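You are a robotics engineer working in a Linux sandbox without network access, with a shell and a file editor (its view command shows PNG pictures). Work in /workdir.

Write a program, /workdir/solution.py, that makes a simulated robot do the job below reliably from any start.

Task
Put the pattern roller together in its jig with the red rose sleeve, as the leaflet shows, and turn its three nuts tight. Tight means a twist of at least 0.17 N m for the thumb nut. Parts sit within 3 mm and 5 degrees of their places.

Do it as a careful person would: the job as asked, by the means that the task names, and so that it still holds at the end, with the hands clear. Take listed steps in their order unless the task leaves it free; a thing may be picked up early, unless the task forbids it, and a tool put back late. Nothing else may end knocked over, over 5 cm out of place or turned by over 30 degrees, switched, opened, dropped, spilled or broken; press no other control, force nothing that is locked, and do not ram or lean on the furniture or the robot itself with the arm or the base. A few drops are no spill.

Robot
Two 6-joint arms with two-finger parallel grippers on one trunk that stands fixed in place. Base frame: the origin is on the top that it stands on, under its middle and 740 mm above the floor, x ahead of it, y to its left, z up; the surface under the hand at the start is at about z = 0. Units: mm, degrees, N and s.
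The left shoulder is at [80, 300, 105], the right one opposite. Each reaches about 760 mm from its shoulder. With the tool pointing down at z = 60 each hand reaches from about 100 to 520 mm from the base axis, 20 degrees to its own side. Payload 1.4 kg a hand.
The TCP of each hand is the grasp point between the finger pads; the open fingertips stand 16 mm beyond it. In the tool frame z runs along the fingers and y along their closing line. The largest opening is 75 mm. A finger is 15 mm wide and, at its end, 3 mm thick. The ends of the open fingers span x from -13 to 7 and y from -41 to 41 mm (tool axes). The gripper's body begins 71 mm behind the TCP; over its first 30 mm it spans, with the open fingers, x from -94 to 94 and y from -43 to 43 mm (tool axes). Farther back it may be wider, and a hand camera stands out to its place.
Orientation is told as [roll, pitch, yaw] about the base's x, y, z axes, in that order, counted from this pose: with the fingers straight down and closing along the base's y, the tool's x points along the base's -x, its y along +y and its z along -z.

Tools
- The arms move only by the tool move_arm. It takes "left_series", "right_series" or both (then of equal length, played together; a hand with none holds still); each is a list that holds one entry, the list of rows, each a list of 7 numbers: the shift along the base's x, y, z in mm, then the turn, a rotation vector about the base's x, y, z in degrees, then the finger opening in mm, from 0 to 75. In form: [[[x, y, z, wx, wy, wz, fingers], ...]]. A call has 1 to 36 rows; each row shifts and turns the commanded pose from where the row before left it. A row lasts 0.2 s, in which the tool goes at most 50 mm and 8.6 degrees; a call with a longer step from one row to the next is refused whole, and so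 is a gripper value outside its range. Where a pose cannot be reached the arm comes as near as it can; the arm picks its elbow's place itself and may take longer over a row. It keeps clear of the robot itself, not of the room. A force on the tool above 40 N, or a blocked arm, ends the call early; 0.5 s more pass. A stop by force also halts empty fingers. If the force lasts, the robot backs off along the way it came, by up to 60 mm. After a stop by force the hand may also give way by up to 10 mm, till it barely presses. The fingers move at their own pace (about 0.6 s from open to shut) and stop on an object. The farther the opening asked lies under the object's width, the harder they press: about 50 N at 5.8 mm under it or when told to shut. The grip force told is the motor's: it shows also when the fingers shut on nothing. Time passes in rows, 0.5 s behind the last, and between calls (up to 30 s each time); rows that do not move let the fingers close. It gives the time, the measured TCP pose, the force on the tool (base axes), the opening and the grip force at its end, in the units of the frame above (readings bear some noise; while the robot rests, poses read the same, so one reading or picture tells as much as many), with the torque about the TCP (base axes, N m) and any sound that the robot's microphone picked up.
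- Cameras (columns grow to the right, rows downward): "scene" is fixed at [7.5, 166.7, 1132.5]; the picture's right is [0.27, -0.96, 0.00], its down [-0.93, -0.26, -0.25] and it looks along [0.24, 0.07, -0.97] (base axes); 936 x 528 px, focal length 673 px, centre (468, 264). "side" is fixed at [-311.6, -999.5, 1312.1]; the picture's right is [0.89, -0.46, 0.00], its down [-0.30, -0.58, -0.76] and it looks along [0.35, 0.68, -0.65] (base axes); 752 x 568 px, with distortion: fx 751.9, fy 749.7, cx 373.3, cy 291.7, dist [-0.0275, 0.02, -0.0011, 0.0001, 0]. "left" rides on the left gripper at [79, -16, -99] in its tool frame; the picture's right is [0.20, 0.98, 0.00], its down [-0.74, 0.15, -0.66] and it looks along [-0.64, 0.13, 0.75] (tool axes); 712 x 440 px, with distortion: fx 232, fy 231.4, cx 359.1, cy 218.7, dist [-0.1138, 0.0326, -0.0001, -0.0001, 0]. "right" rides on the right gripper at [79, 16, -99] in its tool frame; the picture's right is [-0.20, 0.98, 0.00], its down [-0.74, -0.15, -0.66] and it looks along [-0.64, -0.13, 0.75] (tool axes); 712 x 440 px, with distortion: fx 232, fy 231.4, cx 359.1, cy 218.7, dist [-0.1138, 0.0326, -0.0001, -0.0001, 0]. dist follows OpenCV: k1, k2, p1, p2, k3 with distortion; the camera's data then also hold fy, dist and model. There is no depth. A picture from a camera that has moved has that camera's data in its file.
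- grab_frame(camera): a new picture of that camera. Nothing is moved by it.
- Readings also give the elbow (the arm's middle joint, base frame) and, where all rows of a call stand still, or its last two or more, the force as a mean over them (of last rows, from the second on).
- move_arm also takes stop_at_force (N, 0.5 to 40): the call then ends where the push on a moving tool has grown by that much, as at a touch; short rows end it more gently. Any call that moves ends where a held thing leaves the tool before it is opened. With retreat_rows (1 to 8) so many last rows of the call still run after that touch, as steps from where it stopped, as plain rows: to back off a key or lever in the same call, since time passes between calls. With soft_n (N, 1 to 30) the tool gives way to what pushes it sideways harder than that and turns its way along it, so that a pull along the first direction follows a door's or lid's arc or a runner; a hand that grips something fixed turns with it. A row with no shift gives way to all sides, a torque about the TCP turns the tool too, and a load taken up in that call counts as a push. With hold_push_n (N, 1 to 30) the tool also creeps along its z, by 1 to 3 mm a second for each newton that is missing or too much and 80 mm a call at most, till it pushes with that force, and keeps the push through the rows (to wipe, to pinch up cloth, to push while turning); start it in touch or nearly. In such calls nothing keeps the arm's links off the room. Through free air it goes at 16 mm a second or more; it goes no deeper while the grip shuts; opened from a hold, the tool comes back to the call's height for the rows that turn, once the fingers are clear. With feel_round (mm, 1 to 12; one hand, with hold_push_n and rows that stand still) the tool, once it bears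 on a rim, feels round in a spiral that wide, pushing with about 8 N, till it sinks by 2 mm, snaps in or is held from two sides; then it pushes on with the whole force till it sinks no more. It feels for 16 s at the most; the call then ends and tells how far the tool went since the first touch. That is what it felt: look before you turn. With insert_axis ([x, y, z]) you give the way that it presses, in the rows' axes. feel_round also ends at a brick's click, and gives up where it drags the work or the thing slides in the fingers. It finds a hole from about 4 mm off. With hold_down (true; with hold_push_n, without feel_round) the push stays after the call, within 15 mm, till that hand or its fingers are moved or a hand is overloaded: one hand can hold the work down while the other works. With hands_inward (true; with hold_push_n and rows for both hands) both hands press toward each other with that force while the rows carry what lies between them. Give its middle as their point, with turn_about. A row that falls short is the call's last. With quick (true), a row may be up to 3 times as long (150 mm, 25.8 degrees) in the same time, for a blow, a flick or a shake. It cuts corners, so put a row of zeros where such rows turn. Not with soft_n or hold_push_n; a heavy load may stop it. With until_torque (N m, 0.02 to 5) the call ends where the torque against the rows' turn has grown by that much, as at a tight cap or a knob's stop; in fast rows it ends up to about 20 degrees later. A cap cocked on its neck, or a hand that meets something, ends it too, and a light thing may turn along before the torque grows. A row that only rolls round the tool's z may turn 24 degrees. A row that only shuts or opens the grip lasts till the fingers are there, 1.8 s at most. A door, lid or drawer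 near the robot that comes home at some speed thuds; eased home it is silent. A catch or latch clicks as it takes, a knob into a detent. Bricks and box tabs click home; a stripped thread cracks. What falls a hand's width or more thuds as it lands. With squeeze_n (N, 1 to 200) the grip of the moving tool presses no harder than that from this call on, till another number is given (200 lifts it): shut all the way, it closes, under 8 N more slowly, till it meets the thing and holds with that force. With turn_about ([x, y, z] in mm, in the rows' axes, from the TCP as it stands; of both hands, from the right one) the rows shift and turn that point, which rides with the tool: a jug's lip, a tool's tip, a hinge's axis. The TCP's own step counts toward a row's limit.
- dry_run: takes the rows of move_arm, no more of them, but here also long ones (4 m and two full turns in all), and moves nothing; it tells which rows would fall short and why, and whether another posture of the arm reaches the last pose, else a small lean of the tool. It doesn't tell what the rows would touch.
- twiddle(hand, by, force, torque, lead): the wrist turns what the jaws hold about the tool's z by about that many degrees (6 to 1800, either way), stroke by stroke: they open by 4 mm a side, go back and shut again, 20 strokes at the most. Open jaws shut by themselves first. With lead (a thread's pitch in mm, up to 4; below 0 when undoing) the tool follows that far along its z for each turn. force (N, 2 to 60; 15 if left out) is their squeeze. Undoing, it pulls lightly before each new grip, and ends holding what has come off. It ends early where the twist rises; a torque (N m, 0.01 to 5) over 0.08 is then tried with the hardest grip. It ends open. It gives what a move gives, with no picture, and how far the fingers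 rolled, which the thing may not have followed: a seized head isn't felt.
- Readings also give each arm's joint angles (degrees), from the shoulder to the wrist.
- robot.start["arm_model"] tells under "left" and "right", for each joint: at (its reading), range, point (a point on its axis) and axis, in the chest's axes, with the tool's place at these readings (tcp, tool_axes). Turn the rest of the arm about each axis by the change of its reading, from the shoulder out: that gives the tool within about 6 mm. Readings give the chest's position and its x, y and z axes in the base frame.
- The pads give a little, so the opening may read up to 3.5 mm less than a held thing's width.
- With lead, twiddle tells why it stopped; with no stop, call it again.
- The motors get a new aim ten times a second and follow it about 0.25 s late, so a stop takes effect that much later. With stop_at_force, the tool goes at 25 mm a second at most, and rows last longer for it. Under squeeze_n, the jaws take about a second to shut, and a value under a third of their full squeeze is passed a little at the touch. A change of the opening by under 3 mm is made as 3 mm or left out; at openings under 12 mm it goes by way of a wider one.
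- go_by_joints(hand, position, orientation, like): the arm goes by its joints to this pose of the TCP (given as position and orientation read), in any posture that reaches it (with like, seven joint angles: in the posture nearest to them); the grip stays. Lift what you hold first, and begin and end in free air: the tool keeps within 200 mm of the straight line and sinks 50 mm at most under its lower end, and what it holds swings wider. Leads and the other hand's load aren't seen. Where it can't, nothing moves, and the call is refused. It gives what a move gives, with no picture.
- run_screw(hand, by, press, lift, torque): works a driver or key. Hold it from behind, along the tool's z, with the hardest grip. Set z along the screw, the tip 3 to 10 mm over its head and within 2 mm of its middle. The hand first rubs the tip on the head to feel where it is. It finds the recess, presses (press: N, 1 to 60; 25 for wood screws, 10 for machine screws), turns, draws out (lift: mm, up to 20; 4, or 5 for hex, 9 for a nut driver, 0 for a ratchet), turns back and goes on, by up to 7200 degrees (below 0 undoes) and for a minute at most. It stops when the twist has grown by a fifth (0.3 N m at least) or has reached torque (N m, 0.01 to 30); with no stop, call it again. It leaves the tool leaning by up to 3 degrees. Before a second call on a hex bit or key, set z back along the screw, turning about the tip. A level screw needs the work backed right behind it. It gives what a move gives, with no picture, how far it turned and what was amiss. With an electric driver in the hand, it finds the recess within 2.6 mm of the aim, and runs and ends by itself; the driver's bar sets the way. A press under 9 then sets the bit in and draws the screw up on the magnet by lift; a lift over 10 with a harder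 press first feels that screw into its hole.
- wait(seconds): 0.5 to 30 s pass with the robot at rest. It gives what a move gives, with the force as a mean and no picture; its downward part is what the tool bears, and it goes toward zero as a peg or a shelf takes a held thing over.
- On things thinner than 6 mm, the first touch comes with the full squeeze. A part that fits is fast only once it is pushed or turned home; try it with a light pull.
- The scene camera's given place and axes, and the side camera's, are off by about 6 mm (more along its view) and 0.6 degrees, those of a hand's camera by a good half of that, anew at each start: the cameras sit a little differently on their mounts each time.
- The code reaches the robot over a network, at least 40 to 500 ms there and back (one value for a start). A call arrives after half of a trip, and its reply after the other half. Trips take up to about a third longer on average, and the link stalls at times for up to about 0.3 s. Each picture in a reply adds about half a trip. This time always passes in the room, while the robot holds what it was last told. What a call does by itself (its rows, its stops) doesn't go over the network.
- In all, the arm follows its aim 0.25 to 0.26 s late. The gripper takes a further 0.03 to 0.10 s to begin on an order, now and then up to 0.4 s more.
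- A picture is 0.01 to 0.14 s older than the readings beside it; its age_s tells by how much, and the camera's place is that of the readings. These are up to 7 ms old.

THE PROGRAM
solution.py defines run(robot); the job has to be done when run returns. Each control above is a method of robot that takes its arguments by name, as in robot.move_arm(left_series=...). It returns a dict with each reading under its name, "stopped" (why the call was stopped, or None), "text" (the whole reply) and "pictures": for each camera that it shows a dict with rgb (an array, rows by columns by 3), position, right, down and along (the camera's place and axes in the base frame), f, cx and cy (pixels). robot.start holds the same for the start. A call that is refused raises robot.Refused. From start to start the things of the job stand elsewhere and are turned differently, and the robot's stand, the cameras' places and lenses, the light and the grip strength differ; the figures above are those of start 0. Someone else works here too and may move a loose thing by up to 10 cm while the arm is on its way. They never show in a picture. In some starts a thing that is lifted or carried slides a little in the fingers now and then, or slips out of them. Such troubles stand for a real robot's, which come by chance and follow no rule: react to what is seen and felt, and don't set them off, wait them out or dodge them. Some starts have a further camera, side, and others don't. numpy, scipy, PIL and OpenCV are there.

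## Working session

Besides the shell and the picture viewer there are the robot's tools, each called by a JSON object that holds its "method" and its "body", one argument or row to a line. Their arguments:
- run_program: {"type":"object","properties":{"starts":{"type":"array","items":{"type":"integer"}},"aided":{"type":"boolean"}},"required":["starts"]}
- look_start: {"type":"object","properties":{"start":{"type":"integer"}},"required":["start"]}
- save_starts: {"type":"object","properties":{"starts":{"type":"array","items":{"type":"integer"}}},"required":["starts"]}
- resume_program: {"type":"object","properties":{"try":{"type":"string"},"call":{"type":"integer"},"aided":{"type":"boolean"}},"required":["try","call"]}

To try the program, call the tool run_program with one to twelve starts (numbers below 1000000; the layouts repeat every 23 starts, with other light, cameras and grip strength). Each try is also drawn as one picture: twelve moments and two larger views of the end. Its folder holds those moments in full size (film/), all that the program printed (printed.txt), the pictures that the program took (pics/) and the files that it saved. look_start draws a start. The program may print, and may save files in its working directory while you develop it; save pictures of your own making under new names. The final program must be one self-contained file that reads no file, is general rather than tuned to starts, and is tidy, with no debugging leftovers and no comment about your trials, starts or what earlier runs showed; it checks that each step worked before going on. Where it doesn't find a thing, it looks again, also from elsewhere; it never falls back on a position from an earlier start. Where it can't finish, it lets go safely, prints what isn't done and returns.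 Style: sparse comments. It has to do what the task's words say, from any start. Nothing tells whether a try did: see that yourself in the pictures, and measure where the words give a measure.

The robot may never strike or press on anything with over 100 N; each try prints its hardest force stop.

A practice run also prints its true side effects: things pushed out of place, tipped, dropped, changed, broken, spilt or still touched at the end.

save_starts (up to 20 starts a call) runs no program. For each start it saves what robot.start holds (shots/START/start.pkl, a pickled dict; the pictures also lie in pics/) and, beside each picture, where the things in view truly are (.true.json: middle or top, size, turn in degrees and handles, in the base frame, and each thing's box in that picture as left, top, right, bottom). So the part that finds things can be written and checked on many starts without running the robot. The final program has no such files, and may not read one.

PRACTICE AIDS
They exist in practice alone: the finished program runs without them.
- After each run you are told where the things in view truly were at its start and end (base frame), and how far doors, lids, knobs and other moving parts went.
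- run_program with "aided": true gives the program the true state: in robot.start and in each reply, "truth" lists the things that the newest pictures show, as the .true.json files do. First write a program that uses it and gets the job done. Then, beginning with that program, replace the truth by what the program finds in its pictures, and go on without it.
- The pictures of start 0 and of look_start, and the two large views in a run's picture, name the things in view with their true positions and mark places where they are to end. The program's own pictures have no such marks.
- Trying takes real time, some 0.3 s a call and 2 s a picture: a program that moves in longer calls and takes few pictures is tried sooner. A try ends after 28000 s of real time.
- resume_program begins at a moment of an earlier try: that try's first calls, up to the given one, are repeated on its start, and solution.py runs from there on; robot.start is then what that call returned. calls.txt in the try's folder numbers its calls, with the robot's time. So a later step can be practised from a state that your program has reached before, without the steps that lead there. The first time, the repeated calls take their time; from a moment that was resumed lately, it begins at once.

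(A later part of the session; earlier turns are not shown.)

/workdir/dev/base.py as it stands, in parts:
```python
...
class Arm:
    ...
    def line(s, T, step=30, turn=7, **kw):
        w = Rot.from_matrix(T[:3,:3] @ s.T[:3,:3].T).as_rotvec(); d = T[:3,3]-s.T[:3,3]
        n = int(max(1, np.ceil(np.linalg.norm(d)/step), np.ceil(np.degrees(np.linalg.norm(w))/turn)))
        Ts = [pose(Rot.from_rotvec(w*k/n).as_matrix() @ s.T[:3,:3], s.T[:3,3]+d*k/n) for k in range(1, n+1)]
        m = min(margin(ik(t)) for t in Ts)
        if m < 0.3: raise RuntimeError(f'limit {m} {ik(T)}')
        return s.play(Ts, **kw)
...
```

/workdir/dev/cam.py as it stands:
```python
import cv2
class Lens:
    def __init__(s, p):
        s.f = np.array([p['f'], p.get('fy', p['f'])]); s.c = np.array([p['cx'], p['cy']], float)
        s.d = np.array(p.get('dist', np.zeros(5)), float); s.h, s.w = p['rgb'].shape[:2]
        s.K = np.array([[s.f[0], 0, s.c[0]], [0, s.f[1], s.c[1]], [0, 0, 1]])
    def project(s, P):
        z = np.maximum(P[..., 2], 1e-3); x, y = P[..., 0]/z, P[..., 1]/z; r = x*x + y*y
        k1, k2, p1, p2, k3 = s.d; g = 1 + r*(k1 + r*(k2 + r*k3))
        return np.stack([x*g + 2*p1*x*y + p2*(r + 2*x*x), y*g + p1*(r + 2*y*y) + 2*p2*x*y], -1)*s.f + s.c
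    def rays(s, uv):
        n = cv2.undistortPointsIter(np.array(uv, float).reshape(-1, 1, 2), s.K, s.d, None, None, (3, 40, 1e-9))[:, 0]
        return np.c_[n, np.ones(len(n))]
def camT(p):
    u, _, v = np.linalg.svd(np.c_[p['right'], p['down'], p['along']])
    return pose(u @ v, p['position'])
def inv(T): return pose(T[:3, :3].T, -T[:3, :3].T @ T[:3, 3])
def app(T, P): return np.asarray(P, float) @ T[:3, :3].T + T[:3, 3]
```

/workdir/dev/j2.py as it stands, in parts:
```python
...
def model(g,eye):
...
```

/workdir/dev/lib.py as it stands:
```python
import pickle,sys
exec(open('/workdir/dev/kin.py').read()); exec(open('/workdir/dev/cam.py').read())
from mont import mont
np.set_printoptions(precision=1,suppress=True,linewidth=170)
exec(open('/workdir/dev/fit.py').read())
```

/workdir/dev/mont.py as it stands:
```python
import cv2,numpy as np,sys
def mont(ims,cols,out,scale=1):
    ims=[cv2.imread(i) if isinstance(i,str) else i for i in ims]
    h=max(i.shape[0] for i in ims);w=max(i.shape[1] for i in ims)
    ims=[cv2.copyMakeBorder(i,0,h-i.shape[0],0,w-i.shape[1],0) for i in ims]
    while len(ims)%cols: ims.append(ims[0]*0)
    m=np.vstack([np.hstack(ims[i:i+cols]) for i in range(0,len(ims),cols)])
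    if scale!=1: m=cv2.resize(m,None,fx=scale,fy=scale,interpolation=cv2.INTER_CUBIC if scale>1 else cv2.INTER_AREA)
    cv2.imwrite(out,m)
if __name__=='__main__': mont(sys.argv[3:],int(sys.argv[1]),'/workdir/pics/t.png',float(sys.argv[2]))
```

```bash
cd /workdir; ls runs/008_start14 runs/008_start14/pics | head -20; python3 - <<'EOF'
import sys; sys.path.insert(0,'dev')
from lib import *
ims=[]
for s in (0,4,7,13,17,20):
    st=pickle.load(open(f'shots/{s}/start.pkl','rb'))
    for cam in ('side','scene'):
        if cam not in st['pictures']: continue
        p=st['pictures'][cam]; ln=Lens(p); C=camT(p)
        c=ln.project(app(inv(C),[70,300,80])); d=np.linalg.norm(C[:3,3]-[70,300,80]); k=d/ln.f[0]
        h=int(150/k); im=cv2.copyMakeBorder(p['rgb'][...,::-1],h,h,h,h,0)[int(c[1]):int(c[1])+2*h,int(c[0]):int(c[0])+2*h]
        im=cv2.resize(im,(400,400),interpolation=cv2.INTER_CUBIC)
        for z,r in ((0,40),(60,40),(140,45)):
            P=np.array([[60+r*np.cos(a),300+r*np.sin(a),z] for a in np.linspace(0,6.28,30)])
            for u in (ln.project(app(inv(C),P))-c.astype(int)+h)*200/h: cv2.circle(im,tuple(u.astype(int)),1,(0,255,0),-1)
        ims.append(im)
mont(ims[:12],4,'pics/t.png')
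EOF
```

```text
runs/008_start14:
calls.txt
film
film.png
log.pkl
out.txt
pics
printed.txt
solution.py

runs/008_start14/pics:
000_left.json
000_left.png
000_right.json
000_right.png
000_scene.json
000_scene.png
000_side.json
000_side.png
005_left.json
```

View /workdir/pics/t.png

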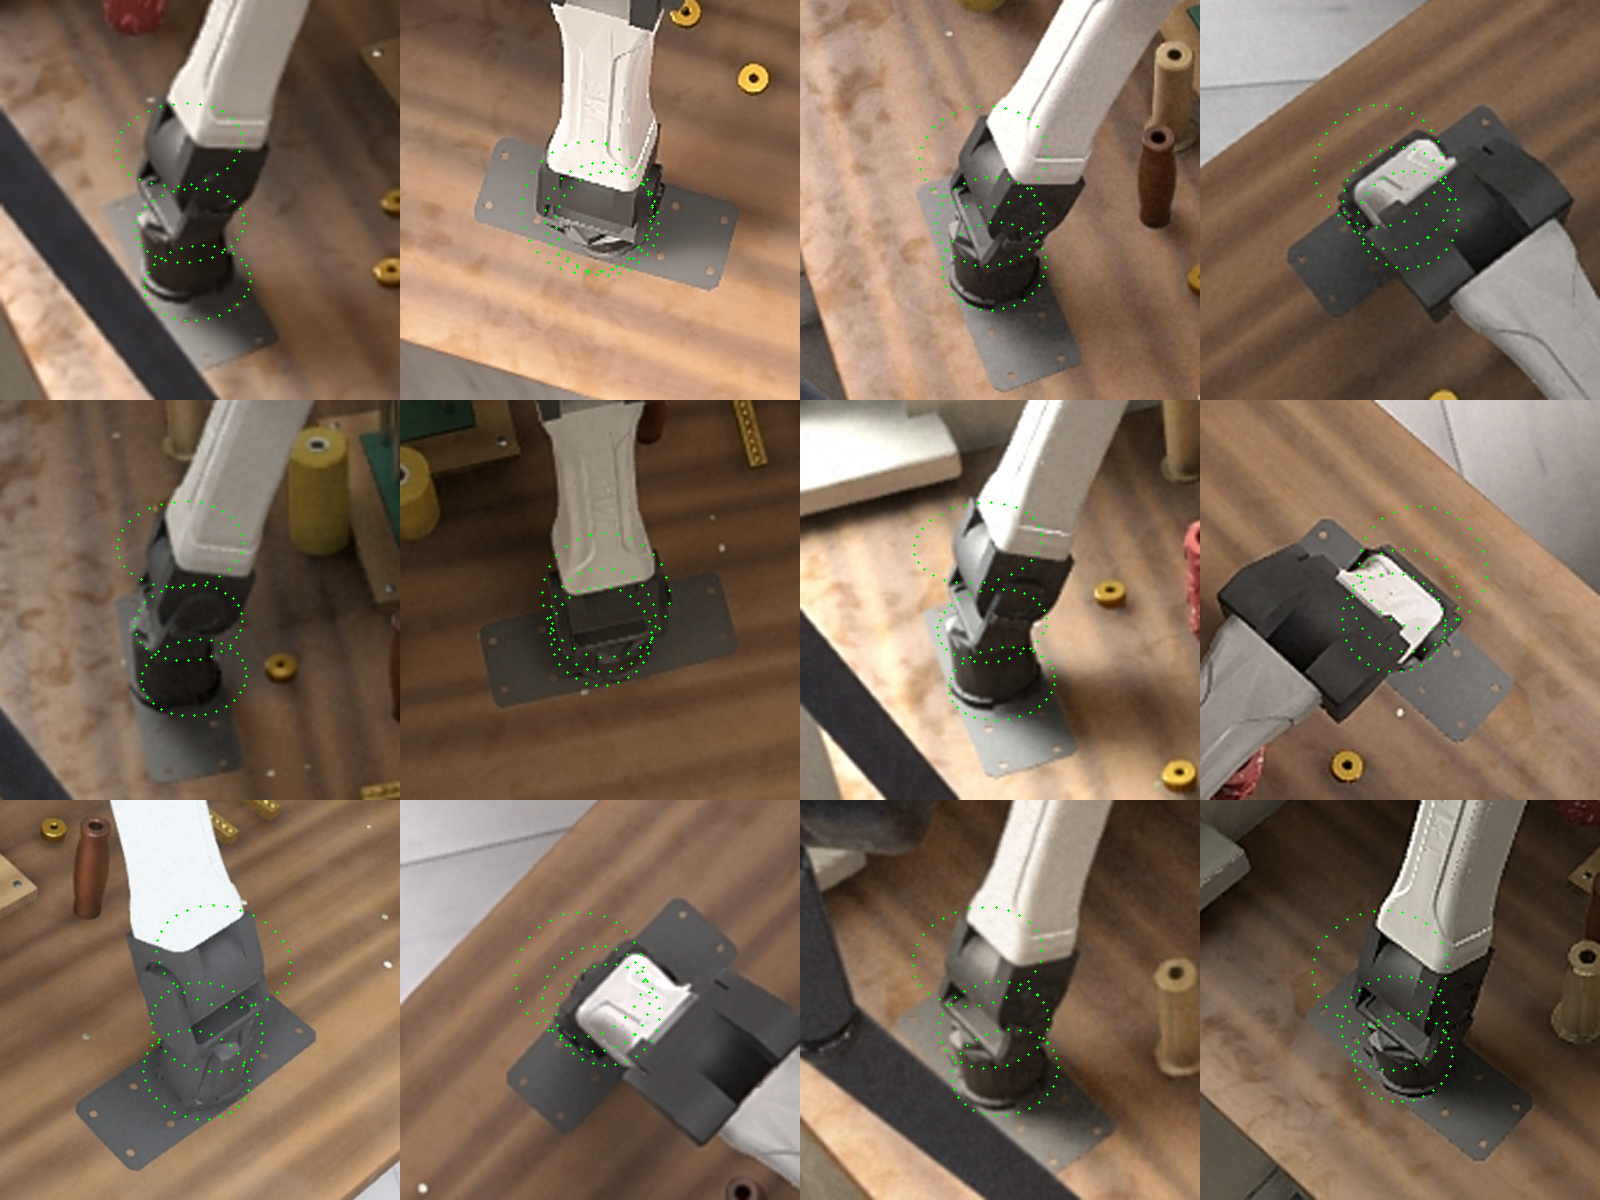

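```bash
mkdir -p /workdir/src; cd /workdir/src; cat > a_geo.py <<'EOF'
"""Puts the pattern roller together in its jig, with the left arm.

Units are mm, degrees and N. Poses are 4 x 4 matrices in the jig's frame: its origin lies on
the table under the jig's middle, and its y runs along the row of rods, toward the sleeve.
"""
from dataclasses import dataclass
from functools import lru_cache
from itertools import product

import cv2
import numpy as np
from scipy.sparse.csgraph import dijkstra
from scipy.spatial.transform import Rotation


class Trouble(Exception):
    """A step did not work."""


# ---------------------------------------------------------------- geometry

UP = np.array([0., 0., 1.])
DOWN = np.diag([-1., 1., -1.])


def sin(angle):
    return np.sin(np.radians(angle))


def cos(angle):
    return np.cos(np.radians(angle))


def bearing(v):
    return np.degrees(np.arctan2(v[1], v[0]))


def wrap(angle):
    return (angle + 180) % 360 - 180


def norm(v):
    return np.linalg.norm(v, axis=-1)


def unit(v):
    return v / np.maximum(norm(v), 1e-9)[..., None]


def rot(axis, angle):
    c, s = cos(angle), sin(angle)
    if axis == "x":
        return np.array([[1, 0, 0], [0, c, -s], [0, s, c]])
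    if axis == "y":
        return np.array([[c, 0, s], [0, 1, 0], [-s, 0, c]])
    return np.array([[c, -s, 0], [s, c, 0], [0, 0, 1]])


def pose(rotation, position=(0, 0, 0)):
    T = np.eye(4)
    T[:3, :3], T[:3, 3] = rotation, position
    return T


def shift(x=0., y=0., z=0.):
    return pose(np.eye(3), (x, y, z))


def spin(angle):
    return pose(rot("z", angle))


def inverse(T):
    return pose(T[:3, :3].T, -T[:3, :3].T @ T[:3, 3])


def apply(T, points):
    return np.asarray(points, float) @ T[:3, :3].T + T[:3, 3]


def nudge(x):
    """The pose given by a shift and a rotation vector."""
    return pose(cv2.Rodrigues(np.radians(x[3:6]))[0], x[:3])


def step(a, b):
    """The shift and the rotation vector that take pose a to pose b."""
    turn = Rotation.from_matrix(b[:3, :3] @ a[:3, :3].T).as_rotvec(degrees=True)
    return np.r_[b[:3, 3] - a[:3, 3], turn]


def stepped(T, x):
    return pose(nudge(x)[:3, :3] @ T[:3, :3], T[:3, 3] + x[:3])


def tool_pose(position, heading, tilt):
    """Fingers down, closing across the heading, their tips swung toward it by the tilt."""
    return pose(rot("z", heading) @ rot("y", -tilt) @ DOWN, position)


def lean(T):
    return np.degrees(np.arccos(np.clip(T[2, 2], -1, 1)))


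def jacobian(function, x):
    at = function(x)
    return at, np.stack([(function(x + d) - at) / .01 for d in .01 * np.eye(len(x))], 1)


# ---------------------------------------------------------------- the arm's kinematics

SHOULDER = np.array([60., 300., 105.])
WRIST_TO_TCP = np.array([-44., 0., -166.25])
LOWEST = np.array([-148., -88., 2., -88., 2., -118.])
HIGHEST = np.array([173., 118., 175., 88., 178., 118.])


def chain(q):
    """The tool's pose and the places of shoulder, elbow and wrist joints, in the robot's frame."""
    R, places = rot("z", -q[0]), [SHOULDER]
    for angle, link in ((0, (20, 0, 0)), (q[1], (0, 0, 264)), (q[2] - 90, (245, 0, 60)),
                        (q[3] - 90, (0, 0, -74))):
        R = R @ rot("y", angle)
        places.append(places[-1] + R @ link)
    R = R @ rot("x", q[4] - 90) @ rot("z", q[5])
    return pose(R @ DOWN, places[-1] + R @ WRIST_TO_TCP), np.array(places[1:])


def solve_chain(T):
    R = T[:3, :3] @ DOWN
    wrist = T[:3, 3] - R @ WRIST_TO_TCP - SHOULDER
    hand = rot("z", -bearing(wrist)) @ R
    pitch = bearing([hand[2, 2], hand[0, 2]])
    out, up = norm(wrist[:2]) - 20 + 74 * sin(pitch), wrist[2] + 74 * cos(pitch)
    forearm = np.hypot(245, 60)
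    bend = (out ** 2 + up ** 2 - 264 ** 2 - forearm ** 2) / (2 * 264 * forearm)
    if abs(bend) > .98:
        return None
    bend = np.degrees(np.arccos(bend))
    q2 = bearing([up, out]) - bearing([264 + forearm * cos(bend), forearm * sin(bend)])
    q3 = bend + bearing([245, 60])
    q5 = np.degrees(np.arccos(np.clip(hand[1, 2], -1, 1)))
    return np.array([-bearing(wrist), q2, q3, pitch + 180 - q2 - q3, q5,
                     bearing([hand[1, 1], hand[1, 0]])])


def leeway(q):
    return -np.inf if q is None else min((q - LOWEST).min(), (HIGHEST - q).min())


class ArmModel:
    """Where the hand truly is at given joint readings, learnt from sightings of the jig."""

    # Joint offsets, camera mount, the robot's place, sag of the joints that bear weight.
    PRIOR = np.array([4.] * 6 + [3.] * 3 + [.5] * 3 + [20.] * 3 + [1.5] * 3 + [.7] * 4)

    def __init__(self, mount, robot_frame):
        self.given_mount, self.given_frame = mount, robot_frame
        self.sightings = []
        self.set(np.zeros(len(self.PRIOR)))

    def set(self, x):
        self.x = x
        self.mount = self.given_mount @ nudge(x[6:12])
        self.frame = self.given_frame @ shift(*SHOULDER) @ nudge(x[12:18]) @ shift(*-SHOULDER)
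        self.shoulder = apply(self.frame, SHOULDER)

    def error(self, q):
        levers = sin([q[1], q[1] + q[2], q[1:4].sum() - 180, q[4] - 90])
        return self.x[:6] + np.r_[0, self.x[18:] * levers, 0]

    def links(self, q):
        T, places = chain(q + self.error(q))
        return self.frame @ T, apply(self.frame, places)

    def tool(self, q):
        return self.links(q)[0]

    def joints(self, T):
        q = solve_chain(inverse(self.frame) @ T)
        return None if q is None else q - self.error(q - self.error(q))

    def learn(self, q, camera, information):
        """Adds a sighting: the camera's pose, and how well nudges of the jig were seen from it."""
        loose = np.diag(np.square([.2, .2, .2, .06, .06, .06]))
        weight = np.linalg.cholesky(np.linalg.inv(np.linalg.inv(information) + loose)).T
        self.sightings.append((q, camera, weight))

        def misses(x):
            self.set(x)
            return np.concatenate([w @ step(np.eye(4), self.tool(q) @ self.mount @ inverse(c))
                                   for q, c, w in self.sightings])

        x, prior = self.x, np.diag(self.PRIOR ** -2)
        for _ in range(3):
            miss, J = jacobian(misses, x)
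            trust = np.repeat(1 / (1 + (norm(miss.reshape(-1, 6)) / 8) ** 2), 6)
            if len(self.sightings) < 5:
                trust[:] = 1
            x = x - np.linalg.solve(J.T @ (J * trust[:, None]) + prior,
                                    J.T @ (trust * miss) + prior @ x)
        self.set(x)


EOF
cd /workdir; cat > dev/t1.py <<'EOF'
exec(open('/workdir/src/a_geo.py').read())
import pickle
np.set_printoptions(precision=2,suppress=True,linewidth=170)
V=pickle.load(open('dev/j5.pkl','rb'))
for run in ('008_start14','008_start21'):
  W=[v for v in V if v['run']==run]; J=W[0]['J']
  for idx in (range(34),range(0,34,4),range(2,34,6)):
    m=ArmModel(W[0]['M'],inverse(J))
    for i in idx: m.learn(W[i]['q'],inverse(J)@W[i]['C'],W[i]['info'])
    E=np.array([step(shift(z=139),m.tool(v['q'])@m.mount@inverse(inverse(J)@v['C'])@shift(z=139)) for v in W])
    print(run,len(idx),np.sqrt((E**2).mean(0)),'\n  ',m.x)
    q=W[5]['q']; print('   roundtrip',np.abs(m.joints(m.tool(q))-q).max())
EOF
python3 dev/t1.py
```

```text
008_start14 34 [0.44 0.63 0.71 0.18 0.24 0.13] 
   [ 0.08  0.41  0.28 -1.65  0.38 -0.22 -0.13  1.1   3.21  0.13 -0.17 -0.15 -4.3  -0.47  1.71 -0.01 -1.05 -0.01  0.39  0.41 -0.4  -0.47]
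   roundtrip 3.5411169506005535e-05
008_start14 9 [0.52 0.7  0.9  0.21 0.26 0.13] 
   [-0.01  0.29  0.8  -2.04  0.28 -0.3  -0.57  1.28  3.24  0.14 -0.14 -0.09 -4.44 -0.94  2.7  -0.08 -1.12  0.    0.57  0.34 -0.54 -0.37]
   roundtrip 5.0090832701243926e-05
008_start14 6 [0.97 0.9  0.9  0.26 0.28 0.17] 
   [ 0.09  0.19  0.96 -2.41  0.26 -0.19 -0.72  3.24  0.27  0.08 -0.25 -0.17 -3.35  0.37  2.75 -0.02 -0.84 -0.01  0.25  0.73 -0.27  0.04]
   roundtrip 7.278974769064916e-05
008_start21 34 [0.53 0.56 0.62 0.14 0.17 0.13] 
   [ 0.15 -0.1   0.52  1.12  1.26  1.3  -1.7  -0.19  4.7  -0.45  0.03  0.12  7.58 -2.55  0.4  -0.05 -0.56 -0.02  0.54  0.33 -0.49 -0.58]
   roundtrip 0.00014756493554557437
008_start21 9 [0.57 0.65 0.69 0.14 0.19 0.14] 
   [ 0.11 -0.41  1.37  0.77  1.24  1.26 -1.45  0.1   4.61 -0.5   0.02  0.09  7.76 -2.93  1.34  0.01 -0.58 -0.02  0.53  0.08 -0.47 -0.51]
   roundtrip 0.00015441314397435235
008_start21 6 [0.61 0.76 0.68 0.18 0.18 0.13] 
   [ 0.01 -0.03  0.92  1.24  1.23  1.15 -1.88  0.24  4.32 -0.49  0.08  0.18  6.62 -2.85 -0.37 -0.01 -0.48 -0.    0.47 -0.24 -0.16 -0.24]
   roundtrip 2.152403293109728e-05
```

```bash
cd /workdir/src; cat > b_things.py <<'EOF'
# ---------------------------------------------------------------- the things of the job

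RODS = (67., 16., -67.)
BED, SHOULDERS, TIPS = 17., 119., 139.
PLATE_SIZE = (18., 85., 8.)
REST_HEIGHT = 14.
LEAFLET_FOOT, LEAFLET_LEAN, WALL = 172., 33., 395.


@dataclass(frozen=True, eq=False)
class Kind:
    """A turned part is told by its radii from foot to top; the side plate has none."""
    name: str
    height: float
    width: float
    profile: tuple = ()
    bore: float = 0.
    reversible: bool = True


CORE = Kind("wooden core", 100, 32, ((22, 0), (22, 4), (16, 4), (16, 100)), 5.5, False)
SLEEVE = Kind("rose sleeve", 95, 52, ((26, 0), (26, 95)), 16.5)
SPARE = Kind("ribbed sleeve", 95, 52, ((26, 0), (26, 95)), 16.5)
FOAM = Kind("foam roller", 100, 48, ((24, 0), (24, 100)), 5.5)
HANDLE = Kind("wooden handle", 102, 29, ((12, 0), (14.5, 35), (14.5, 67), (12, 102)), 5.5)
NUT = Kind("thumb nut", 14, 24, ((12, 0), (12, 14)), 3)
PLATE = Kind("side plate", 8, 36)


@dataclass(eq=False)
class Thing:
    """The pose's origin is the middle of the foot, its z the part's axis."""
    kind: Kind
    pose: np.ndarray
    mounted: bool = False

    @property
    def middle(self):
        return apply(self.pose, [0, 0, self.kind.height / 2])

    def solids(self):
        if self.kind is PLATE:
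            rest = [] if self.mounted else [solid(self.pose, (30, 51), -REST_HEIGHT, 0)]
            return [solid(self.pose, PLATE_SIZE[:2], 0, self.kind.height)] + rest
        rims = self.kind.profile
        return [solid(self.pose, (max(r0, r1),), z0, z1)
                for (r0, z0), (r1, z1) in zip(rims, rims[1:]) if z1 > z0]


def solid(T, half, low, high, slack=0.):
    """A box, or a cylinder if only a radius is given. Slack lets the hand come that much nearer."""
    return (inverse(T @ shift(z=(low + high) / 2)), (half[0], half[-1], (high - low) / 2),
            len(half) == 1, slack)


def fixtures(model):
    """The table, the jig with its frame, the leaflet, the wall, and the robot's own stand."""
    here = np.eye(4)
    leaflet = pose(rot("y", LEAFLET_LEAN), (LEAFLET_FOOT, 0, 0)) @ shift(x=100)
    return ([solid(here, (2000, 2000), -100, 0, slack=8), solid(here, (50, 115), 0, BED),
             solid(leaflet, (100, 1000), 0, 330), solid(shift(y=WALL + 100), (2000, 100), 0, 2000),
             solid(model.frame, (60,), 0, 1200), solid(model.frame @ shift(400, -300), (400, 130), 0, 500)]
            + [solid(shift(y=y), (5,), BED, TIPS) for y in RODS])


@lru_cache(maxsize=None)
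def surface(kind):
    """Points all over a part."""
    if kind is PLATE:
        x, y, z = PLATE_SIZE
        return np.array(list(product((-x, 0, x), np.linspace(-y, y, 18), (0, z))))
    radii, heights = np.transpose(kind.profile)
    levels = np.linspace(0, kind.height, 2 + int(kind.height // 15))
    rims = list(kind.profile) + list(zip(np.interp(levels, heights, radii), levels)) + [(kind.bore, 0)]
    return np.array([(r * cos(a), r * sin(a), z) for r, z in rims for a in range(0, 360, 30)])


@lru_cache(maxsize=None)
def finger(opening, side):
    """Points all over one finger, in the tool's frame."""
    points = []
    for z, back, thickness in ((16, -8, 3), (9, -13, 5), (1, -19, 7), (-8, -26, 10), (-18, -34, 13),
                               (-28, -41, 16), (-37, -48, 19), (-48, -70, 22), (-58, -92, 28)):
        for x in np.linspace(back, 7, 2 + (7 - back) // (8 if z > -20 else 14)):
            points += [(x, side * opening / 2, z), (x, side * (opening / 2 + thickness), z)]
    return np.array(points)


@lru_cache(maxsize=None)
def hand_spheres(opening):
    """Centres and radii that cover fingers, body, wrist motor and camera, in the tool's frame."""
    fingers = np.vstack([finger(opening, side) for side in (1, -1)])
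    slides = product((-88, -65, -42, -19, 3), (-opening / 2 - 37, opening / 2 + 37), [-69], [6])
    body = product((-84, -63, -42, -21, 0), (-35, -12, 12, 35), [-83], [13])
    motor = product([-44], [0], (-115, -145, -175), [42])
    camera = [(79, -16, -99, 19), (68, -14, -120, 17), (45, -10, -130, 16), (20, -5, -125, 18)]
    return np.vstack([np.c_[fingers, np.zeros(len(fingers))], *slides, *body, *motor, *camera])


EOF
cat > c_plan.py <<'EOF'
# ---------------------------------------------------------------- free space

class Space:
    """Tells how near the arm, and what it holds, comes to anything else."""

    def __init__(self, model, things, opening, load=None):
        self.model = model
        solids = fixtures(model) + [s for thing in things for s in thing.solids()]
        frames, self.half, self.round, self.slack = map(np.array, zip(*solids))
        self.axes, self.origins = frames[:, :3, :3], frames[:, :3, 3:]
        self.spheres = hand_spheres(round(opening))
        if load is not None:
            self.spheres = np.vstack([self.spheres, np.c_[load, np.zeros(len(load))]])

    def distances(self, points):
        local = np.abs(self.axes @ points.T + self.origins)
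        local[self.round, 0] = np.hypot(local[self.round, 0], local[self.round, 1])
        local[self.round, 1] = -np.inf
        beyond = local - self.half[:, :, None]
        gaps = np.sqrt((np.maximum(beyond, 0) ** 2).sum(1)) + np.minimum(beyond.max(1), 0)
        return (gaps + self.slack[:, None]).min(0)

    def clearance(self, q):
        if leeway(q) < 1:
            return -np.inf
        T, (shoulder, elbow, wrist, _) = self.model.links(q)
        points, radii = apply(T, self.spheres[:, :3]), self.spheres[:, 3]
        limb = np.vstack([np.linspace(elbow, wrist, 5), np.linspace(shoulder, elbow, 5)[1:]])
        gaps = self.distances(np.vstack([points, limb])) - np.r_[radii, [42] * len(limb)]
        foot = self.model.shoulder * [1, 1, 0]
        own = np.vstack([np.linspace(foot, foot + 60 * UP, 4), np.linspace(shoulder, elbow, 12)])
        apart = norm(points[:, None] - own) - np.r_[[38] * 4, 48, [42] * 11]
        return min(gaps.min(), (apart.min(1) - radii).min())

    def along(self, poses, enough=-np.inf):
        """The least clearance at these tool poses; gives up once it is under enough."""
        least = np.inf
        for T in poses:
            least = min(least, self.clearance(self.model.joints(T)))
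            if least <= enough:
                break
        return least

    def route(self, start, goal, room=18.):
        """Joint vectors by which the arm gets from start to goal through free air."""
        weights = np.array([5., 5., 5., 4., 3.5, 1.8])
        ends = [(q, min(self.clearance(q), room) - 1) for q in (start, goal)]

        def free(q):
            need = min(room, *(gap + .12 * norm((q - end) * weights) for end, gap in ends))
            return self.clearance(q) >= need

        def passable(a, b):
            count = 2 + int(norm((a - b) * weights) / 9)
            return all(free(a + (b - a) * k) for k in chance.permutation(np.linspace(0, 1, count)[1:-1]))

        chance = np.random.default_rng(0)
        nodes, verdicts = [start, goal], {}
        for _ in range(5):
            nodes += [q for q in self.waypoints(start, goal, chance) if q is not None and free(q)]
            lengths = norm((np.array(nodes)[:, None] - nodes) * weights) + 40
            while True:
                for (i, j), passed in verdicts.items():
                    if not passed:
                        lengths[i, j] = lengths[j, i] = 0
                before, path = dijkstra(lengths, indices=0, return_predecessors=True)[1], [1]
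                while path[0] > 0:
                    path.insert(0, before[path[0]])
                if path[0] < 0:
                    break
                for leg in zip(path, path[1:]):
                    if leg not in verdicts:
                        verdicts[leg] = passable(nodes[leg[0]], nodes[leg[1]])
                    if not verdicts[leg]:
                        break
                else:
                    return [nodes[i] for i in path[1:]]
        raise Trouble("no free way for the arm")

    def waypoints(self, start, goal, chance):
        for q in (start, goal):
            T = self.model.tool(q)
            out = unit((T[:3, 3] - self.model.shoulder) * [1, 1, 0])
            for rise in chance.uniform(10, 190, 8):
                swing = np.cross(out, UP) * chance.uniform(0, rise / 4)
                yield self.model.joints(stepped(T, np.r_[rise * UP + chance.normal(0, rise / 12, 3), swing]))
            for _ in range(4):
                yield np.r_[q[0], chance.uniform([-25, 60, 72, 80], [15, 85, 86, 100]), q[5]]
        for _ in range(10):
            q = start + (goal - start) * chance.uniform(0, 1)
            yield np.r_[q[0], chance.uniform([-25, 55, 65, 70], [20, 95, 86, 110]), q[5] * chance.uniform(0, 1)]


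EOF
cat > d_see.py <<'EOF'
# ---------------------------------------------------------------- pictures and outlines

GREEN, ANY, METAL = range(3)


def given_pose(picture):
    u, _, v = np.linalg.svd(np.c_[picture["right"], picture["down"], picture["along"]])
    return pose(u @ v, picture["position"])


class View:
    """A picture, its lens, the camera's pose, and a mask of what the hand hides."""

    def __init__(self, picture, camera):
        self.image = picture["rgb"].astype(np.float32)
        self.size = np.array(self.image.shape[1::-1])
        self.focal = np.array([picture["f"], picture.get("fy", picture["f"])])
        self.centre = np.array([picture["cx"], picture["cy"]])
        self.distortion = np.array(picture.get("dist", np.zeros(5)), float)
        self.camera = camera
        self.hidden = np.zeros(self.image.shape[:2], np.uint8)

    def project(self, points):
        """Pixels of points; those outside the lens's field land far off the picture."""
        local = (points - self.camera[:3, 3]) @ self.camera[:3, :3]
        x, y = np.moveaxis(local[..., :2] / np.maximum(local[..., 2:], 1), -1, 0)
        k1, k2, p1, p2, k3 = self.distortion
        r = np.minimum(x * x + y * y, 5)
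        radial = 1 + r * (k1 + r * (k2 + r * k3))
        return np.stack([x * radial + 2 * p1 * x * y + p2 * (r + 2 * x * x),
                         y * radial + p1 * (r + 2 * y * y) + 2 * p2 * x * y], -1) * self.focal + self.centre

    def shows(self, pixels, hidden=None):
        inside = ((pixels > 3) & (pixels < self.size - 4)).all(-1)
        column, row = np.moveaxis(np.clip(pixels + .5, 0, self.size - 1).astype(int), -1, 0)
        return inside & ((self.hidden if hidden is None else hidden)[row, column] == 0)

    def cover(self, clouds, margin=2):
        """The hand's mask with the hulls of these point clouds added."""
        mask = np.zeros_like(self.hidden)
        for points in clouds:
            ahead = points[(points - self.camera[:3, 3]) @ self.camera[:3, 2] > 5]
            if len(ahead):
                pixels = np.clip(self.project(ahead), -3000, 3000).astype(np.int32)
                cv2.fillConvexPoly(mask, cv2.convexHull(pixels), 1)
        return self.hidden | cv2.dilate(mask, np.ones((2 * margin + 1,) * 2, np.uint8))

    def edges(self, outline, T, hidden=None):
        """The outline's samples in sight at pose T, their pixels, and outward normals there."""
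        samples = outline(apply(inverse(T), self.camera[:3, 3]))
        points = apply(T, samples[:, :3])
        pixels = self.project(points)
        along, out = (self.project(points + .2 * samples[:, k:k + 3] @ T[:3, :3].T) - pixels for k in (3, 6))
        normals = unit(along) @ [[0, 1], [-1, 0]]
        normals *= np.where((normals * out).sum(1) < 0, -1, 1)[:, None]
        seen = self.shows(pixels, hidden)
        return samples[seen], pixels[seen], normals[seen]


def sample(image, pixels):
    flat = pixels.reshape(-1, pixels.shape[-2] if pixels.ndim > 2 else 1, 2).astype(np.float32)
    values = np.concatenate([cv2.remap(image, flat[k:k + 30000], None, cv2.INTER_LINEAR,
                                       borderMode=cv2.BORDER_REPLICATE) for k in range(0, len(flat), 30000)])
    return values.reshape(pixels.shape[:-1] + image.shape[2:])


def contrast(inner, outer, sort):
    change = (inner - outer) / ((inner + outer).mean(-1, keepdims=True) / 2 + 20)
    return np.choose(sort.astype(int), [change[..., 1] - change[..., 0], .6 * norm(change), .8 * change[..., 2]])


def trace(image, pixels, normals, sorts, reach):
    """How far along each normal the nearest clear edge lies, and how clear it is."""
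    steps = np.arange(-reach - 1.5, reach + 1.6, .5)
    across, aside = pixels[:, None] + normals[:, None] * steps[:, None], (normals @ [[0, 1], [-1, 0]])[:, None]
    colours = sum(sample(image, across + k * aside) for k in (-1, 0, 1)) / 3
    inner, outer, steps = colours[:, :-4], colours[:, 4:], steps[3:-3]
    strength = contrast(inner, outer, sorts[:, None])
    slope = strength * ((inner + outer).mean(-1) / 2 + 20)
    left, here, right = slope[:, :-2], slope[:, 1:-1], slope[:, 2:]
    strength = np.maximum(strength[:, 1:-1], 0) * (here >= left) * (here > right)
    best = np.arange(len(pixels)), (np.sqrt(strength) * np.exp(-.5 * (steps / reach) ** 2)).argmax(1)
    between = .5 * (left - right)[best] / np.minimum((left - 2 * here + right)[best], -1e-6)
    return steps[best[1]] + .5 * np.clip(between, -.5, .5), strength[best]


@dataclass
class Fit:
    pose: np.ndarray
    information: np.ndarray
    count: int = 0
    share: float = 0.


def fit(views, outline, place, spread, reaches=(8, 5, 3, 2, 2), masks=None):
    """Moves an outline, by the numbers that place turns into a pose, onto the pictures' edges."""
    x, prior = np.zeros(len(spread)), np.diag(np.array(spread, float) ** -2)
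    for reach in reaches:
        found, strengths, trust = [], [], []
        for view, hidden in zip(views, masks or [None] * len(views)):
            samples, pixels, normals = view.edges(outline, place(x), hidden)
            if len(samples):
                offsets, strength = trace(view.image, pixels, normals, samples[:, 9], reach)
                found.append((view, samples[:, :3], normals, (pixels * normals).sum(1) + offsets))
                strengths = np.r_[strengths, strength]
                trust = np.r_[trust, np.clip(strength / .2, 0, 1) ** 2 * samples[:, 10]]
        if len(trust) < 8:
            return Fit(place(x), prior)

        def misses(x):
            T = place(x)
            return np.concatenate([(view.project(apply(T, points)) * normals).sum(1) - goal
                                   for view, points, normals, goal in found])

        J = jacobian(misses, x)[1]
        for scale in reach / np.array([1, 2, 3.5, 3.5]):
            miss = misses(x)
            weight = trust / (1 + (miss / scale) ** 2) ** 2 / (reach / 2) ** 2
            information = J.T @ (J * weight[:, None]) + prior
            x = x - np.linalg.solve(information, J.T @ (weight * miss) + prior @ x)
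    met = (np.abs(misses(x)) < 1) & (strengths > .06)
    return Fit(place(x), information, int(met.sum()), met.mean())


def edge(points, along, out, sort=ANY, weight=1.):
    """Outline samples: place, direction, the way out of the thing, sort of contrast, weight."""
    ones = np.ones((len(points), 1))
    return np.hstack([points, ones * along, ones * out, ones * [sort, weight]])


def segment(a, b, out, gap=3., **look):
    a, b = np.array(a, float), np.array(b, float)
    return edge(np.linspace(a, b, 3 + int(norm(b - a) / gap))[1:-1], unit(b - a), out, **look)


def ring(centre, radius, angles, outward=1, **look):
    out = np.c_[cos(angles), sin(angles), 0 * angles]
    return edge(centre + radius * out, np.cross(UP, out), outward * out, **look)


def flanks(foot, rims, eye, **look):
    """The two lines at which the eye grazes a cone between two rims."""
    (r0, z0), (r1, z1) = rims
    eye, slope = eye - foot, (r0 - r1) / (z1 - z0)
    graze = (r0 - slope * (eye[2] - z0)) / max(norm(eye[:2]), 1e-6)
    if abs(graze) > .9:
        return []
    angles = bearing(eye) + np.degrees(np.arccos(graze)) * np.array([1, -1])
    return [segment(foot + r0 * out + z0 * UP, foot + r1 * out + z1 * UP, out, **look)
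            for out in np.c_[cos(angles), sin(angles), [0, 0]]]


def slab(x, y, low, high, eye, **look):
    """The silhouette of a flat box seen from above."""
    sides = []
    for s in (1, -1):
        z = low if s * eye[0] > x else high
        sides.append(segment([s * x, -y, z], [s * x, y, z], [s, 0, 0], 3, **look))
        z = low if s * eye[1] > y else high
        sides.append(segment([-x, s * y, z], [x, s * y, z], [0, s, 0], 1.5, **look))
    return sides


def jig_outline(eye):
    parts = slab(18.16, 85, 15.6, BED, eye, sort=GREEN) + slab(49.73, 114.5, 15.4, 15.4, eye, weight=.4)
    for foot in np.outer(RODS, [0, 1, 0]):
        behind = bearing(foot - eye) + np.linspace(-52, 52, 5)
        parts += flanks(foot, ((3, 124), (3, 137)), eye, gap=1.5)
        parts += flanks(foot, ((5, 50), (5, 117)), eye, weight=.6)
        parts.append(ring(foot + 138.5 * UP, 3.06, behind, sort=METAL))
    return np.vstack(parts)


def aim_at_jig(view, span):
    """Turns the view's camera, by up to span degrees, to where the jig's outline fits best."""
    samples, pixels, normals = view.edges(lambda eye: jig_outline(eye)[::3], np.eye(4))
    if len(samples) < 30:
        return
    blurred, eye = cv2.GaussianBlur(view.image, (0, 0), 1.5), view.camera[:3, 3]
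    for reach, pitch in ((span, 1.), (1., .4)):
        angles = np.arange(-reach, reach + .01, pitch)
        rolls = np.linspace(-.6, .6, 3 + 2 * int(reach / 3)) * reach
        turns = Rotation.from_rotvec(np.array(list(product(angles, angles, rolls))) @ view.camera[:3, :3].T,
                                     degrees=True).as_matrix()
        pixels = view.project((samples[:, :3] - eye) @ turns + eye)
        strength = contrast(sample(blurred, pixels - 2.5 * normals), sample(blurred, pixels + 2.5 * normals),
                            samples[:, 9])
        score = (np.clip(strength, -.3, .4) * view.shows(pixels)) @ samples[:, 10]
        view.camera = pose(turns[score.argmax()] @ view.camera[:3, :3], eye)


EOF
cat > f_arm.py <<'EOF'
# ---------------------------------------------------------------- moving the arm

def read_pose(reply):
    R = Rotation.from_euler("xyz", reply["left_orientation"], degrees=True).as_matrix()
    return pose(R @ DOWN, reply["left_position"])


class Arm:
    """The left arm, moved by true poses."""

    def __init__(self, robot, model):
        self.robot, self.model = robot, model
        self.reply, self.reading = robot.start, read_pose(robot.start)
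        self.opening = 75.

    @property
    def q(self):
        return solve_chain(self.reading)

    @property
    def pose(self):
        return self.model.tool(self.q)

    @property
    def width(self):
        return self.reply["left_grip_width"]

    def take(self, reply):
        self.reply, self.reading = reply, read_pose(reply)
        return reply["stopped"]

    def play(self, steps, **options):
        """Runs the steps; tells why they were stopped, if they were."""
        rows = [[*map(float, x), float(self.opening)] for x in steps]
        for k in range(0, len(rows), 36):
            if self.take(self.robot.move_arm(left_series=[rows[k:k + 36]], **options)):
                break
        return self.reply["stopped"]

    def steps(self, curve, pace, turn=7.):
        """Cuts a curve of joint vectors, given over 0 to 1, into rows."""
        count = 1
        while True:
            joints = [curve(k) for k in np.linspace(0, 1, count + 1)]
            if min(map(leeway, joints[1:])) < 0:
                raise Trouble("a pose is out of the arm's reach")
            poses = [chain(q)[0] for q in joints]
            rows = np.array([step(a, b) for a, b in zip(poses, poses[1:])])
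            excess = max(norm(rows[:, :3]).max() / pace, norm(rows[:, 3:]).max() / turn)
            if excess <= 1:
                return list(rows)
            count = max(count + 1, int(count * excess))

    def glide(self, goal, pace=15., **options):
        """Goes in a straight line."""
        start, whole = self.pose, step(self.pose, goal)
        return self.play(self.steps(lambda k: self.model.joints(stepped(start, k * whole)), pace), **options)

    def settle(self, goal, within=.3):
        """Takes out what the soft joints leave of a move."""
        for _ in range(4):
            miss = step(self.pose, goal)
            if norm(miss[:3]) < within and norm(miss[3:]) < within:
                break
            self.glide(goal)

    def travel(self, space, goal):
        """Goes to a joint vector by a free route."""
        rows, route = [], [self.q] + space.route(self.q, goal)
        for a, b in zip(route, route[1:]):
            rows += self.steps(lambda k: a + k * (b - a), 24.) + [np.zeros(6)]
        if self.play(rows):
            raise Trouble("the arm was stopped on its way")

    def fingers(self, opening, **options):
        self.opening = opening
        self.play([np.zeros(6)] * 2, **options)

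    def look(self):
        picture = self.robot.grab_frame(camera="left")["pictures"]["left"]
        self.reading = given_pose(picture) @ inverse(self.model.given_mount)
        T = self.pose
        view = View(picture, T @ self.model.mount)
        body = np.array(list(product((-94, 8), (-60, 60), (-62, -95))))
        fingers = [finger(round(self.width), side) for side in (1, -1)]
        view.hidden = view.cover([apply(T, points) for points in [body, *fingers]], 5)
        view.q = self.q
        return view


EOF
cat > ../dev/proxy.py <<'EOF'
import pickle, time, os
np.set_printoptions(precision=1, suppress=True, linewidth=200)
LOG = []
T0 = time.time()
def say(*a):
    with open('out.txt', 'a') as f: print(*a, file=f)
class Proxy:
    def __init__(s, robot):
        s.r = robot; s.start = robot.start; s.Refused = robot.Refused; s.n = 0; s.truth = robot.start.get('truth'); s.tag = ''
        LOG.append(dict(robot.start, call='start', n=0))
    def __getattr__(s, name):
        def call(**kw):
            o = getattr(s.r, name)(**kw); s.n += 1
            LOG.append(dict(o, call=name, kw=kw, n=s.n, tag=s.tag, real=time.time() - T0))
            if 'truth' in o: s.truth = o['truth']
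            return o
        return call
def save(**state):
    pickle.dump(LOG, open('log.pkl', 'wb')); pickle.dump(state, open('state.pkl', 'wb'))
def extra(o): return [l for l in o['text'].split('\n') if not l.startswith(('left joints', 'left_', 'right_', 'chest', 'time'))]
def status(tag, arm):
    o = arm.reply
    say(tag, '#', arm.robot.n, 't', o['time'], 'real', round(time.time() - T0), 'p', arm.pose[:3, 3], 'F', o['left_wrist_force'], 'M', o['left_moment'], 'w', o['left_grip_width'], o['left_finger_force'], o['stopped'] or '', extra(o) or '')
EOF
cd ..; sed -n 1,12p runs/008_start14/calls.txt; python3 - <<'EOF'
import pickle
L=pickle.load(open('/workdir/runs/008_start14/log.pkl','rb'))
print(L[3]['text']); print({k:v for k,v in L[3]['pictures']['left'].items() if k!='rgb'}); print(L[2]['text'])
EOF
```

```text
1 1.4 s move_arm
2 2.7 s move_arm
3 11.1 s move_arm
4 11.2 s grab_frame
5 17.9 s move_arm
6 18.0 s grab_frame
7 20.3 s move_arm
8 20.5 s grab_frame
9 22.9 s move_arm
10 23.1 s grab_frame
11 25.6 s move_arm
12 25.7 s grab_frame
taken
{'position': array([ 11.7, 585.7, 313.8]), 'right': array([-0.0751,  0.9273,  0.3666]), 'down': array([ 0.2255, -0.3424,  0.9121]), 'along': array([ 0.9714,  0.1512, -0.1834]), 'f': 232.0, 'cx': 359.1, 'cy': 218.7, 'fy': 231.4, 'dist': array([-1.138e-01,  3.260e-02, -1.000e-04, -1.000e-04,  0.000e+00]), 'model': 'radial', 'age_s': 0.044}
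time: 11.1
left_position: [134.8, 604.8, 285.8]
left_orientation: [32.7, -28.7, -23.1]
left_wrist_force: [-0.2, 0.0, 0.5]
left_mean force: [-0.2, -0.19, -0.33]
left_moment: [-0.02, 0.02, 0.03]
left_grip_width: 75.1
left_finger_force: 0.0
left_joint angles: [-86.7, -7.9, 0.0, 80.9, 80.3, 55.7, -92.8]
left_elbow: [59.0, 284.1, 366.9]
right_position: [396.8, -297.7, 131.8]
right_orientation: [0.1, 0.2, 0.0]
right_wrist_force: [0.1, -0.3, 0.4]
right_mean force: [0.09, 0.29, -0.2]
right_moment: [-0.01, 0.02, 0.01]
right_grip_width: 75.1
right_finger_force: 0.1
right_joint angles: [0.2, 24.8, 0.0, 72.8, 82.6, 89.9, 0.3]
right_elbow: [190.9, -299.2, 344.9]
left joints allow a turn about the tool's z of: [20.0, -220.0]
chest position: [0.1, -0.1, 105.1]
chest axes: [[1.0, 0.0, 0.0], [0.0, 1.0, 0.0], [0.0, 0.0, 1.0]]
```

```bash
cd /workdir; python3 - <<'EOF'
import re
p='src/c_plan.py'; s=open(p).read()
s=s.replace("def __init__(self, model, things, opening, load=None):","def __init__(self, model, solids, opening, load=None):")
s=s.replace("""        solids = fixtures(model) + [s for thing in things for s in thing.solids()]
        frames, self.half, self.round, self.slack = map(np.array, zip(*solids))""","""        frames, self.half, self.round, self.slack = map(np.array, zip(*fixtures(model), *solids))""")
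open(p,'w').write(s)
EOF
cat > dev/x0.py <<'EOF'
KINDS = {k.name: k for k in (CORE, SLEEVE, SPARE, FOAM, HANDLE, NUT, PLATE)}
class X:
    def __init__(s, robot, state=None):
        s.robot = robot = Proxy(robot)
        if state:
            st = pickle.load(open(state, 'rb')); s.jig = st['jig']; s.model = ArmModel(st['mount'], shift(*-s.jig)); s.model.set(st['x']); s.model.sightings = st['sightings']
            s.things = [Thing(KINDS[n], T, m) for n, T, m in st['things']]; s.arm = Arm(robot, s.model); s.arm.opening = st['opening']; s.st = st
            return
        s.jig = np.array([t for t in robot.start['truth'] if t['name'] == 'roller frame'][0]['centre'][:2] + [0.])
        s.model = ArmModel(inverse(read_pose(robot.start)) @ given_pose(robot.start['pictures']['left']), shift(*-s.jig))
        s.arm = Arm(robot, s.model)
        s.things = [s.thing(t) for t in robot.start['truth'] if t['name'] in KINDS]
    def thing(s, t):
        k = KINDS[t['name']]; c = np.array(t['centre']) - s.jig
        return Thing(k, pose(rot('z', t['yaw'] + 90 if k is PLATE else 0), [c[0], c[1], 14 if k is PLATE else 0]))
    def true(s, name):
        return [(np.array(t['centre']) - s.jig, t['yaw'], t['tilt']) for t in s.robot.truth if t['name'] == name]
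    def get(s, kind): return [t for t in s.things if t.kind is kind and not t.mounted][0]
    def space(s, opening, without=(), load=None):
        return Space(s.model, [x for t in s.things if t not in without for x in t.solids()], opening, load)
    def save(s, **kw):
        save(jig=s.jig, mount=s.model.given_mount, x=s.model.x, sightings=s.model.sightings, things=[(t.kind.name, t.pose, t.mounted) for t in s.things], opening=s.arm.opening, **kw)
    def look(s, tag=''):
        s.robot.tag = tag; v = s.arm.look(); LOG[-1]['camera'] = v.camera; LOG[-1]['tool'] = s.arm.pose; LOG[-1]['width'] = s.arm.width; s.robot.tag = ''
        return v
    def calibrate(s):
        arm, model = s.arm, s.model
        T = arm.pose; p = T[:3, 3]; out = bearing(p - model.shoulder)
        arm.glide(tool_pose([*p[:2], 150], bearing(-T[:3, 0]), 6)); arm.glide(tool_pose([*p[:2], 235], out, 27))
        above = Space(model, [solid(np.eye(4), (2000, 2000), 0, TIPS)], 75)
        pic = s.robot.start['pictures']['left']; lens = View(pic, np.eye(4))
        marks = np.array([(x, y, 15) for x in (-50, 50) for y in (-115, 115)] + [(0, y, TIPS) for y in RODS], float)
        chance, Q = np.random.default_rng(1), []
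        ahead = -bearing(apply(inverse(model.frame), [0, 0, 0]) - SHOULDER)
        while len(Q) < 150:
            q = chance.uniform([ahead - 55, -25, 55, 58, 60, -112], [ahead + 55, 30, 110, 86, 120, 112])
            lens.camera = model.tool(q) @ model.mount
            px = lens.project(marks)
            if norm(lens.camera[:3, 3]) < 380 and (lens.shows(px) & ((px[:, 1] < 215) | (abs(px[:, 0] - 355) > 190))).all() and above.clearance(q) > 25: Q.append(q)
        Q = np.array(Q); W = np.array([1.5, 1, 1, 1, 1, .4]); pick = [norm((Q - arm.q) * W).argmin()]
        while len(pick) < 10: pick.append(norm((Q[:, None] - Q[pick]) * W).min(1).argmax())
        Q = list(Q[pick])
        while Q:
            q = Q.pop(int(norm((np.array(Q) - arm.q) * W).argmin()))
            arm.travel(above, q); v = s.look('cal')
            aim_at_jig(v, 8 if len(model.sightings) < 3 else 3)
            f = fit([v], jig_outline, nudge, [8, 8, 8, 3, 3, 3]); v.camera = inverse(f.pose) @ v.camera
            f = fit([v], jig_outline, nudge, [8, 8, 8, 3, 3, 3], (4, 3, 2, 2)); v.camera = inverse(f.pose) @ v.camera
            say('cal', q, f.count, round(f.share, 2), step(np.eye(4), arm.pose @ model.mount @ inverse(v.camera)), round(time.time() - T0))
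            if f.share > .6: model.learn(v.q, v.camera, f.information)
        say('x', model.x)
    def plan(s, thing, goal, tilts, heights, hover):
        k = thing.kind; w = k.width + 16; best = (-99,)
        pick = s.space(w); put = s.space(k.width + 8, [thing])
        for tilt in tilts:
            for h in heights:
                rise = max(k.height - h + 30, 40)
                a = max((min(pick.along([T, shift(z=rise) @ T]), 7) - abs(wrap(az - bearing(thing.pose[:3, 3] - s.model.shoulder))) / 100, az) for az in range(-180, 180, 10) for T in [thing.pose @ tool_pose([0, 0, h], az, tilt)])
                b = max((min(put.along([T, shift(z=hover) @ T]), 7) - abs(az) / 100, az) for az in range(-180, 180, 5) for T in [goal @ tool_pose([0, 0, h], az, tilt)])
                say('plan', tilt, h, a, b)
                if min(a[0], b[0]) > best[0] + .5: best = (min(a[0], b[0]), tilt, h, a[1], b[1], rise)
        return best
    def pick(s, thing, tilt, h, az, rise):
        arm = s.arm; w = thing.kind.width + 16; T = thing.pose @ tool_pose([0, 0, h], az, tilt)
        arm.fingers(w); arm.travel(s.space(w), s.model.joints(shift(z=rise) @ T)); arm.settle(shift(z=rise) @ T)
        s.look('pre ' + thing.kind.name); say(' true', s.true(thing.kind.name), thing.pose[:3, 3])
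        arm.glide(T, 10); arm.settle(T); status('down', arm); s.look('at ' + thing.kind.name)
        arm.fingers(0); status('shut', arm); s.look('shut ' + thing.kind.name); say(' true', s.true(thing.kind.name))
        held = inverse(arm.pose) @ thing.pose
        arm.glide(shift(z=rise) @ T, 10); status('up', arm); s.look('held ' + thing.kind.name); say(' true', s.true(thing.kind.name), apply(arm.pose @ held, [0, 0, thing.kind.height / 2]))
        return held
EOF
cat > dev/x1.py <<'EOF'
def run(robot):
    s = X(robot); arm = s.arm
    try:
        s.calibrate()
        for kind in (NUT, PLATE, HANDLE, FOAM, SLEEVE, CORE):
            t = s.get(kind); sp = s.space(75); n = 0
            for tilt, back, up in ((0, 10, 45), (35, 10, 30)):
                c = []
                for az in range(-180, 180, 15):
                    T = t.pose @ tool_pose([0, 0, kind.height + up], az, tilt) @ shift(x=back)
                    c.append((min(sp.along([T]), 20) - abs(wrap(az - bearing(t.pose[:3, 3] - s.model.shoulder))) / 100, az, T))
                g, az, T = max(c, key=lambda x: x[0])
                if g > 10: arm.travel(sp, s.model.joints(T)); s.look('see ' + kind.name)
        t = s.get(CORE); goal = shift(0, 67, BED)
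        g, tilt, h, a, b, rise = s.plan(t, goal, (20, 25), (85,), 135)
        held = s.pick(t, tilt, h, a, rise)
        H = shift(z=135) @ goal @ tool_pose([0, 0, h], b, tilt)
        arm.travel(s.space(32, [t], apply(held, surface(CORE))), s.model.joints(H)); arm.settle(H); status('hover', arm)
        s.look('hover'); say(' true', s.true(CORE.name), apply(arm.pose @ held, [0, 0, 50]))
        s.save(held=held)
    except Exception:
        import traceback; say(traceback.format_exc()); s.save()
EOF
cat > dev/mk.sh <<'EOF'
cd /workdir; cat src/a_geo.py src/b_things.py src/c_plan.py src/d_see.py src/f_arm.py dev/proxy.py dev/x0.py "$@" > solution.py; python3 -c "import ast;ast.parse(open('/workdir/solution.py').read())"
EOF
sh dev/mk.sh dev/x1.py
```

```text
(no output)
```

{"method": "run_program", "body": {
  "starts": [4],
  "aided": true
}}

```text
start 4: the simulator could not run this start; take another
```

{"method": "run_program", "body": {
  "starts": [3],
  "aided": true
}}

```text
start 3: the simulator could not run this start; take another
```

```bash
cd /workdir; ls -la runs | tail -6; ls runs/009* runs/010* 2>/dev/null; cat runs/009*/printed.txt runs/010*/printed.txt 2>/dev/null | tail
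```

```text
drwxr-xr-x  4 agent agent 4096 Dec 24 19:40 006_start14
drwxr-xr-x  4 agent agent 4096 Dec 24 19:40 007_start12
drwxr-xr-x  4 agent agent 4096 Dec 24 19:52 008_start14
drwxr-xr-x  4 agent agent 4096 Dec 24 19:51 008_start21
drwxr-xr-x  4 agent agent 4096 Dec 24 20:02 009_start4
drwxr-xr-x  4 agent agent 4096 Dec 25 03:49 010_start3
runs/009_start4:
pics
printed.txt
solution.py

runs/010_start3:
pics
printed.txt
solution.py
```

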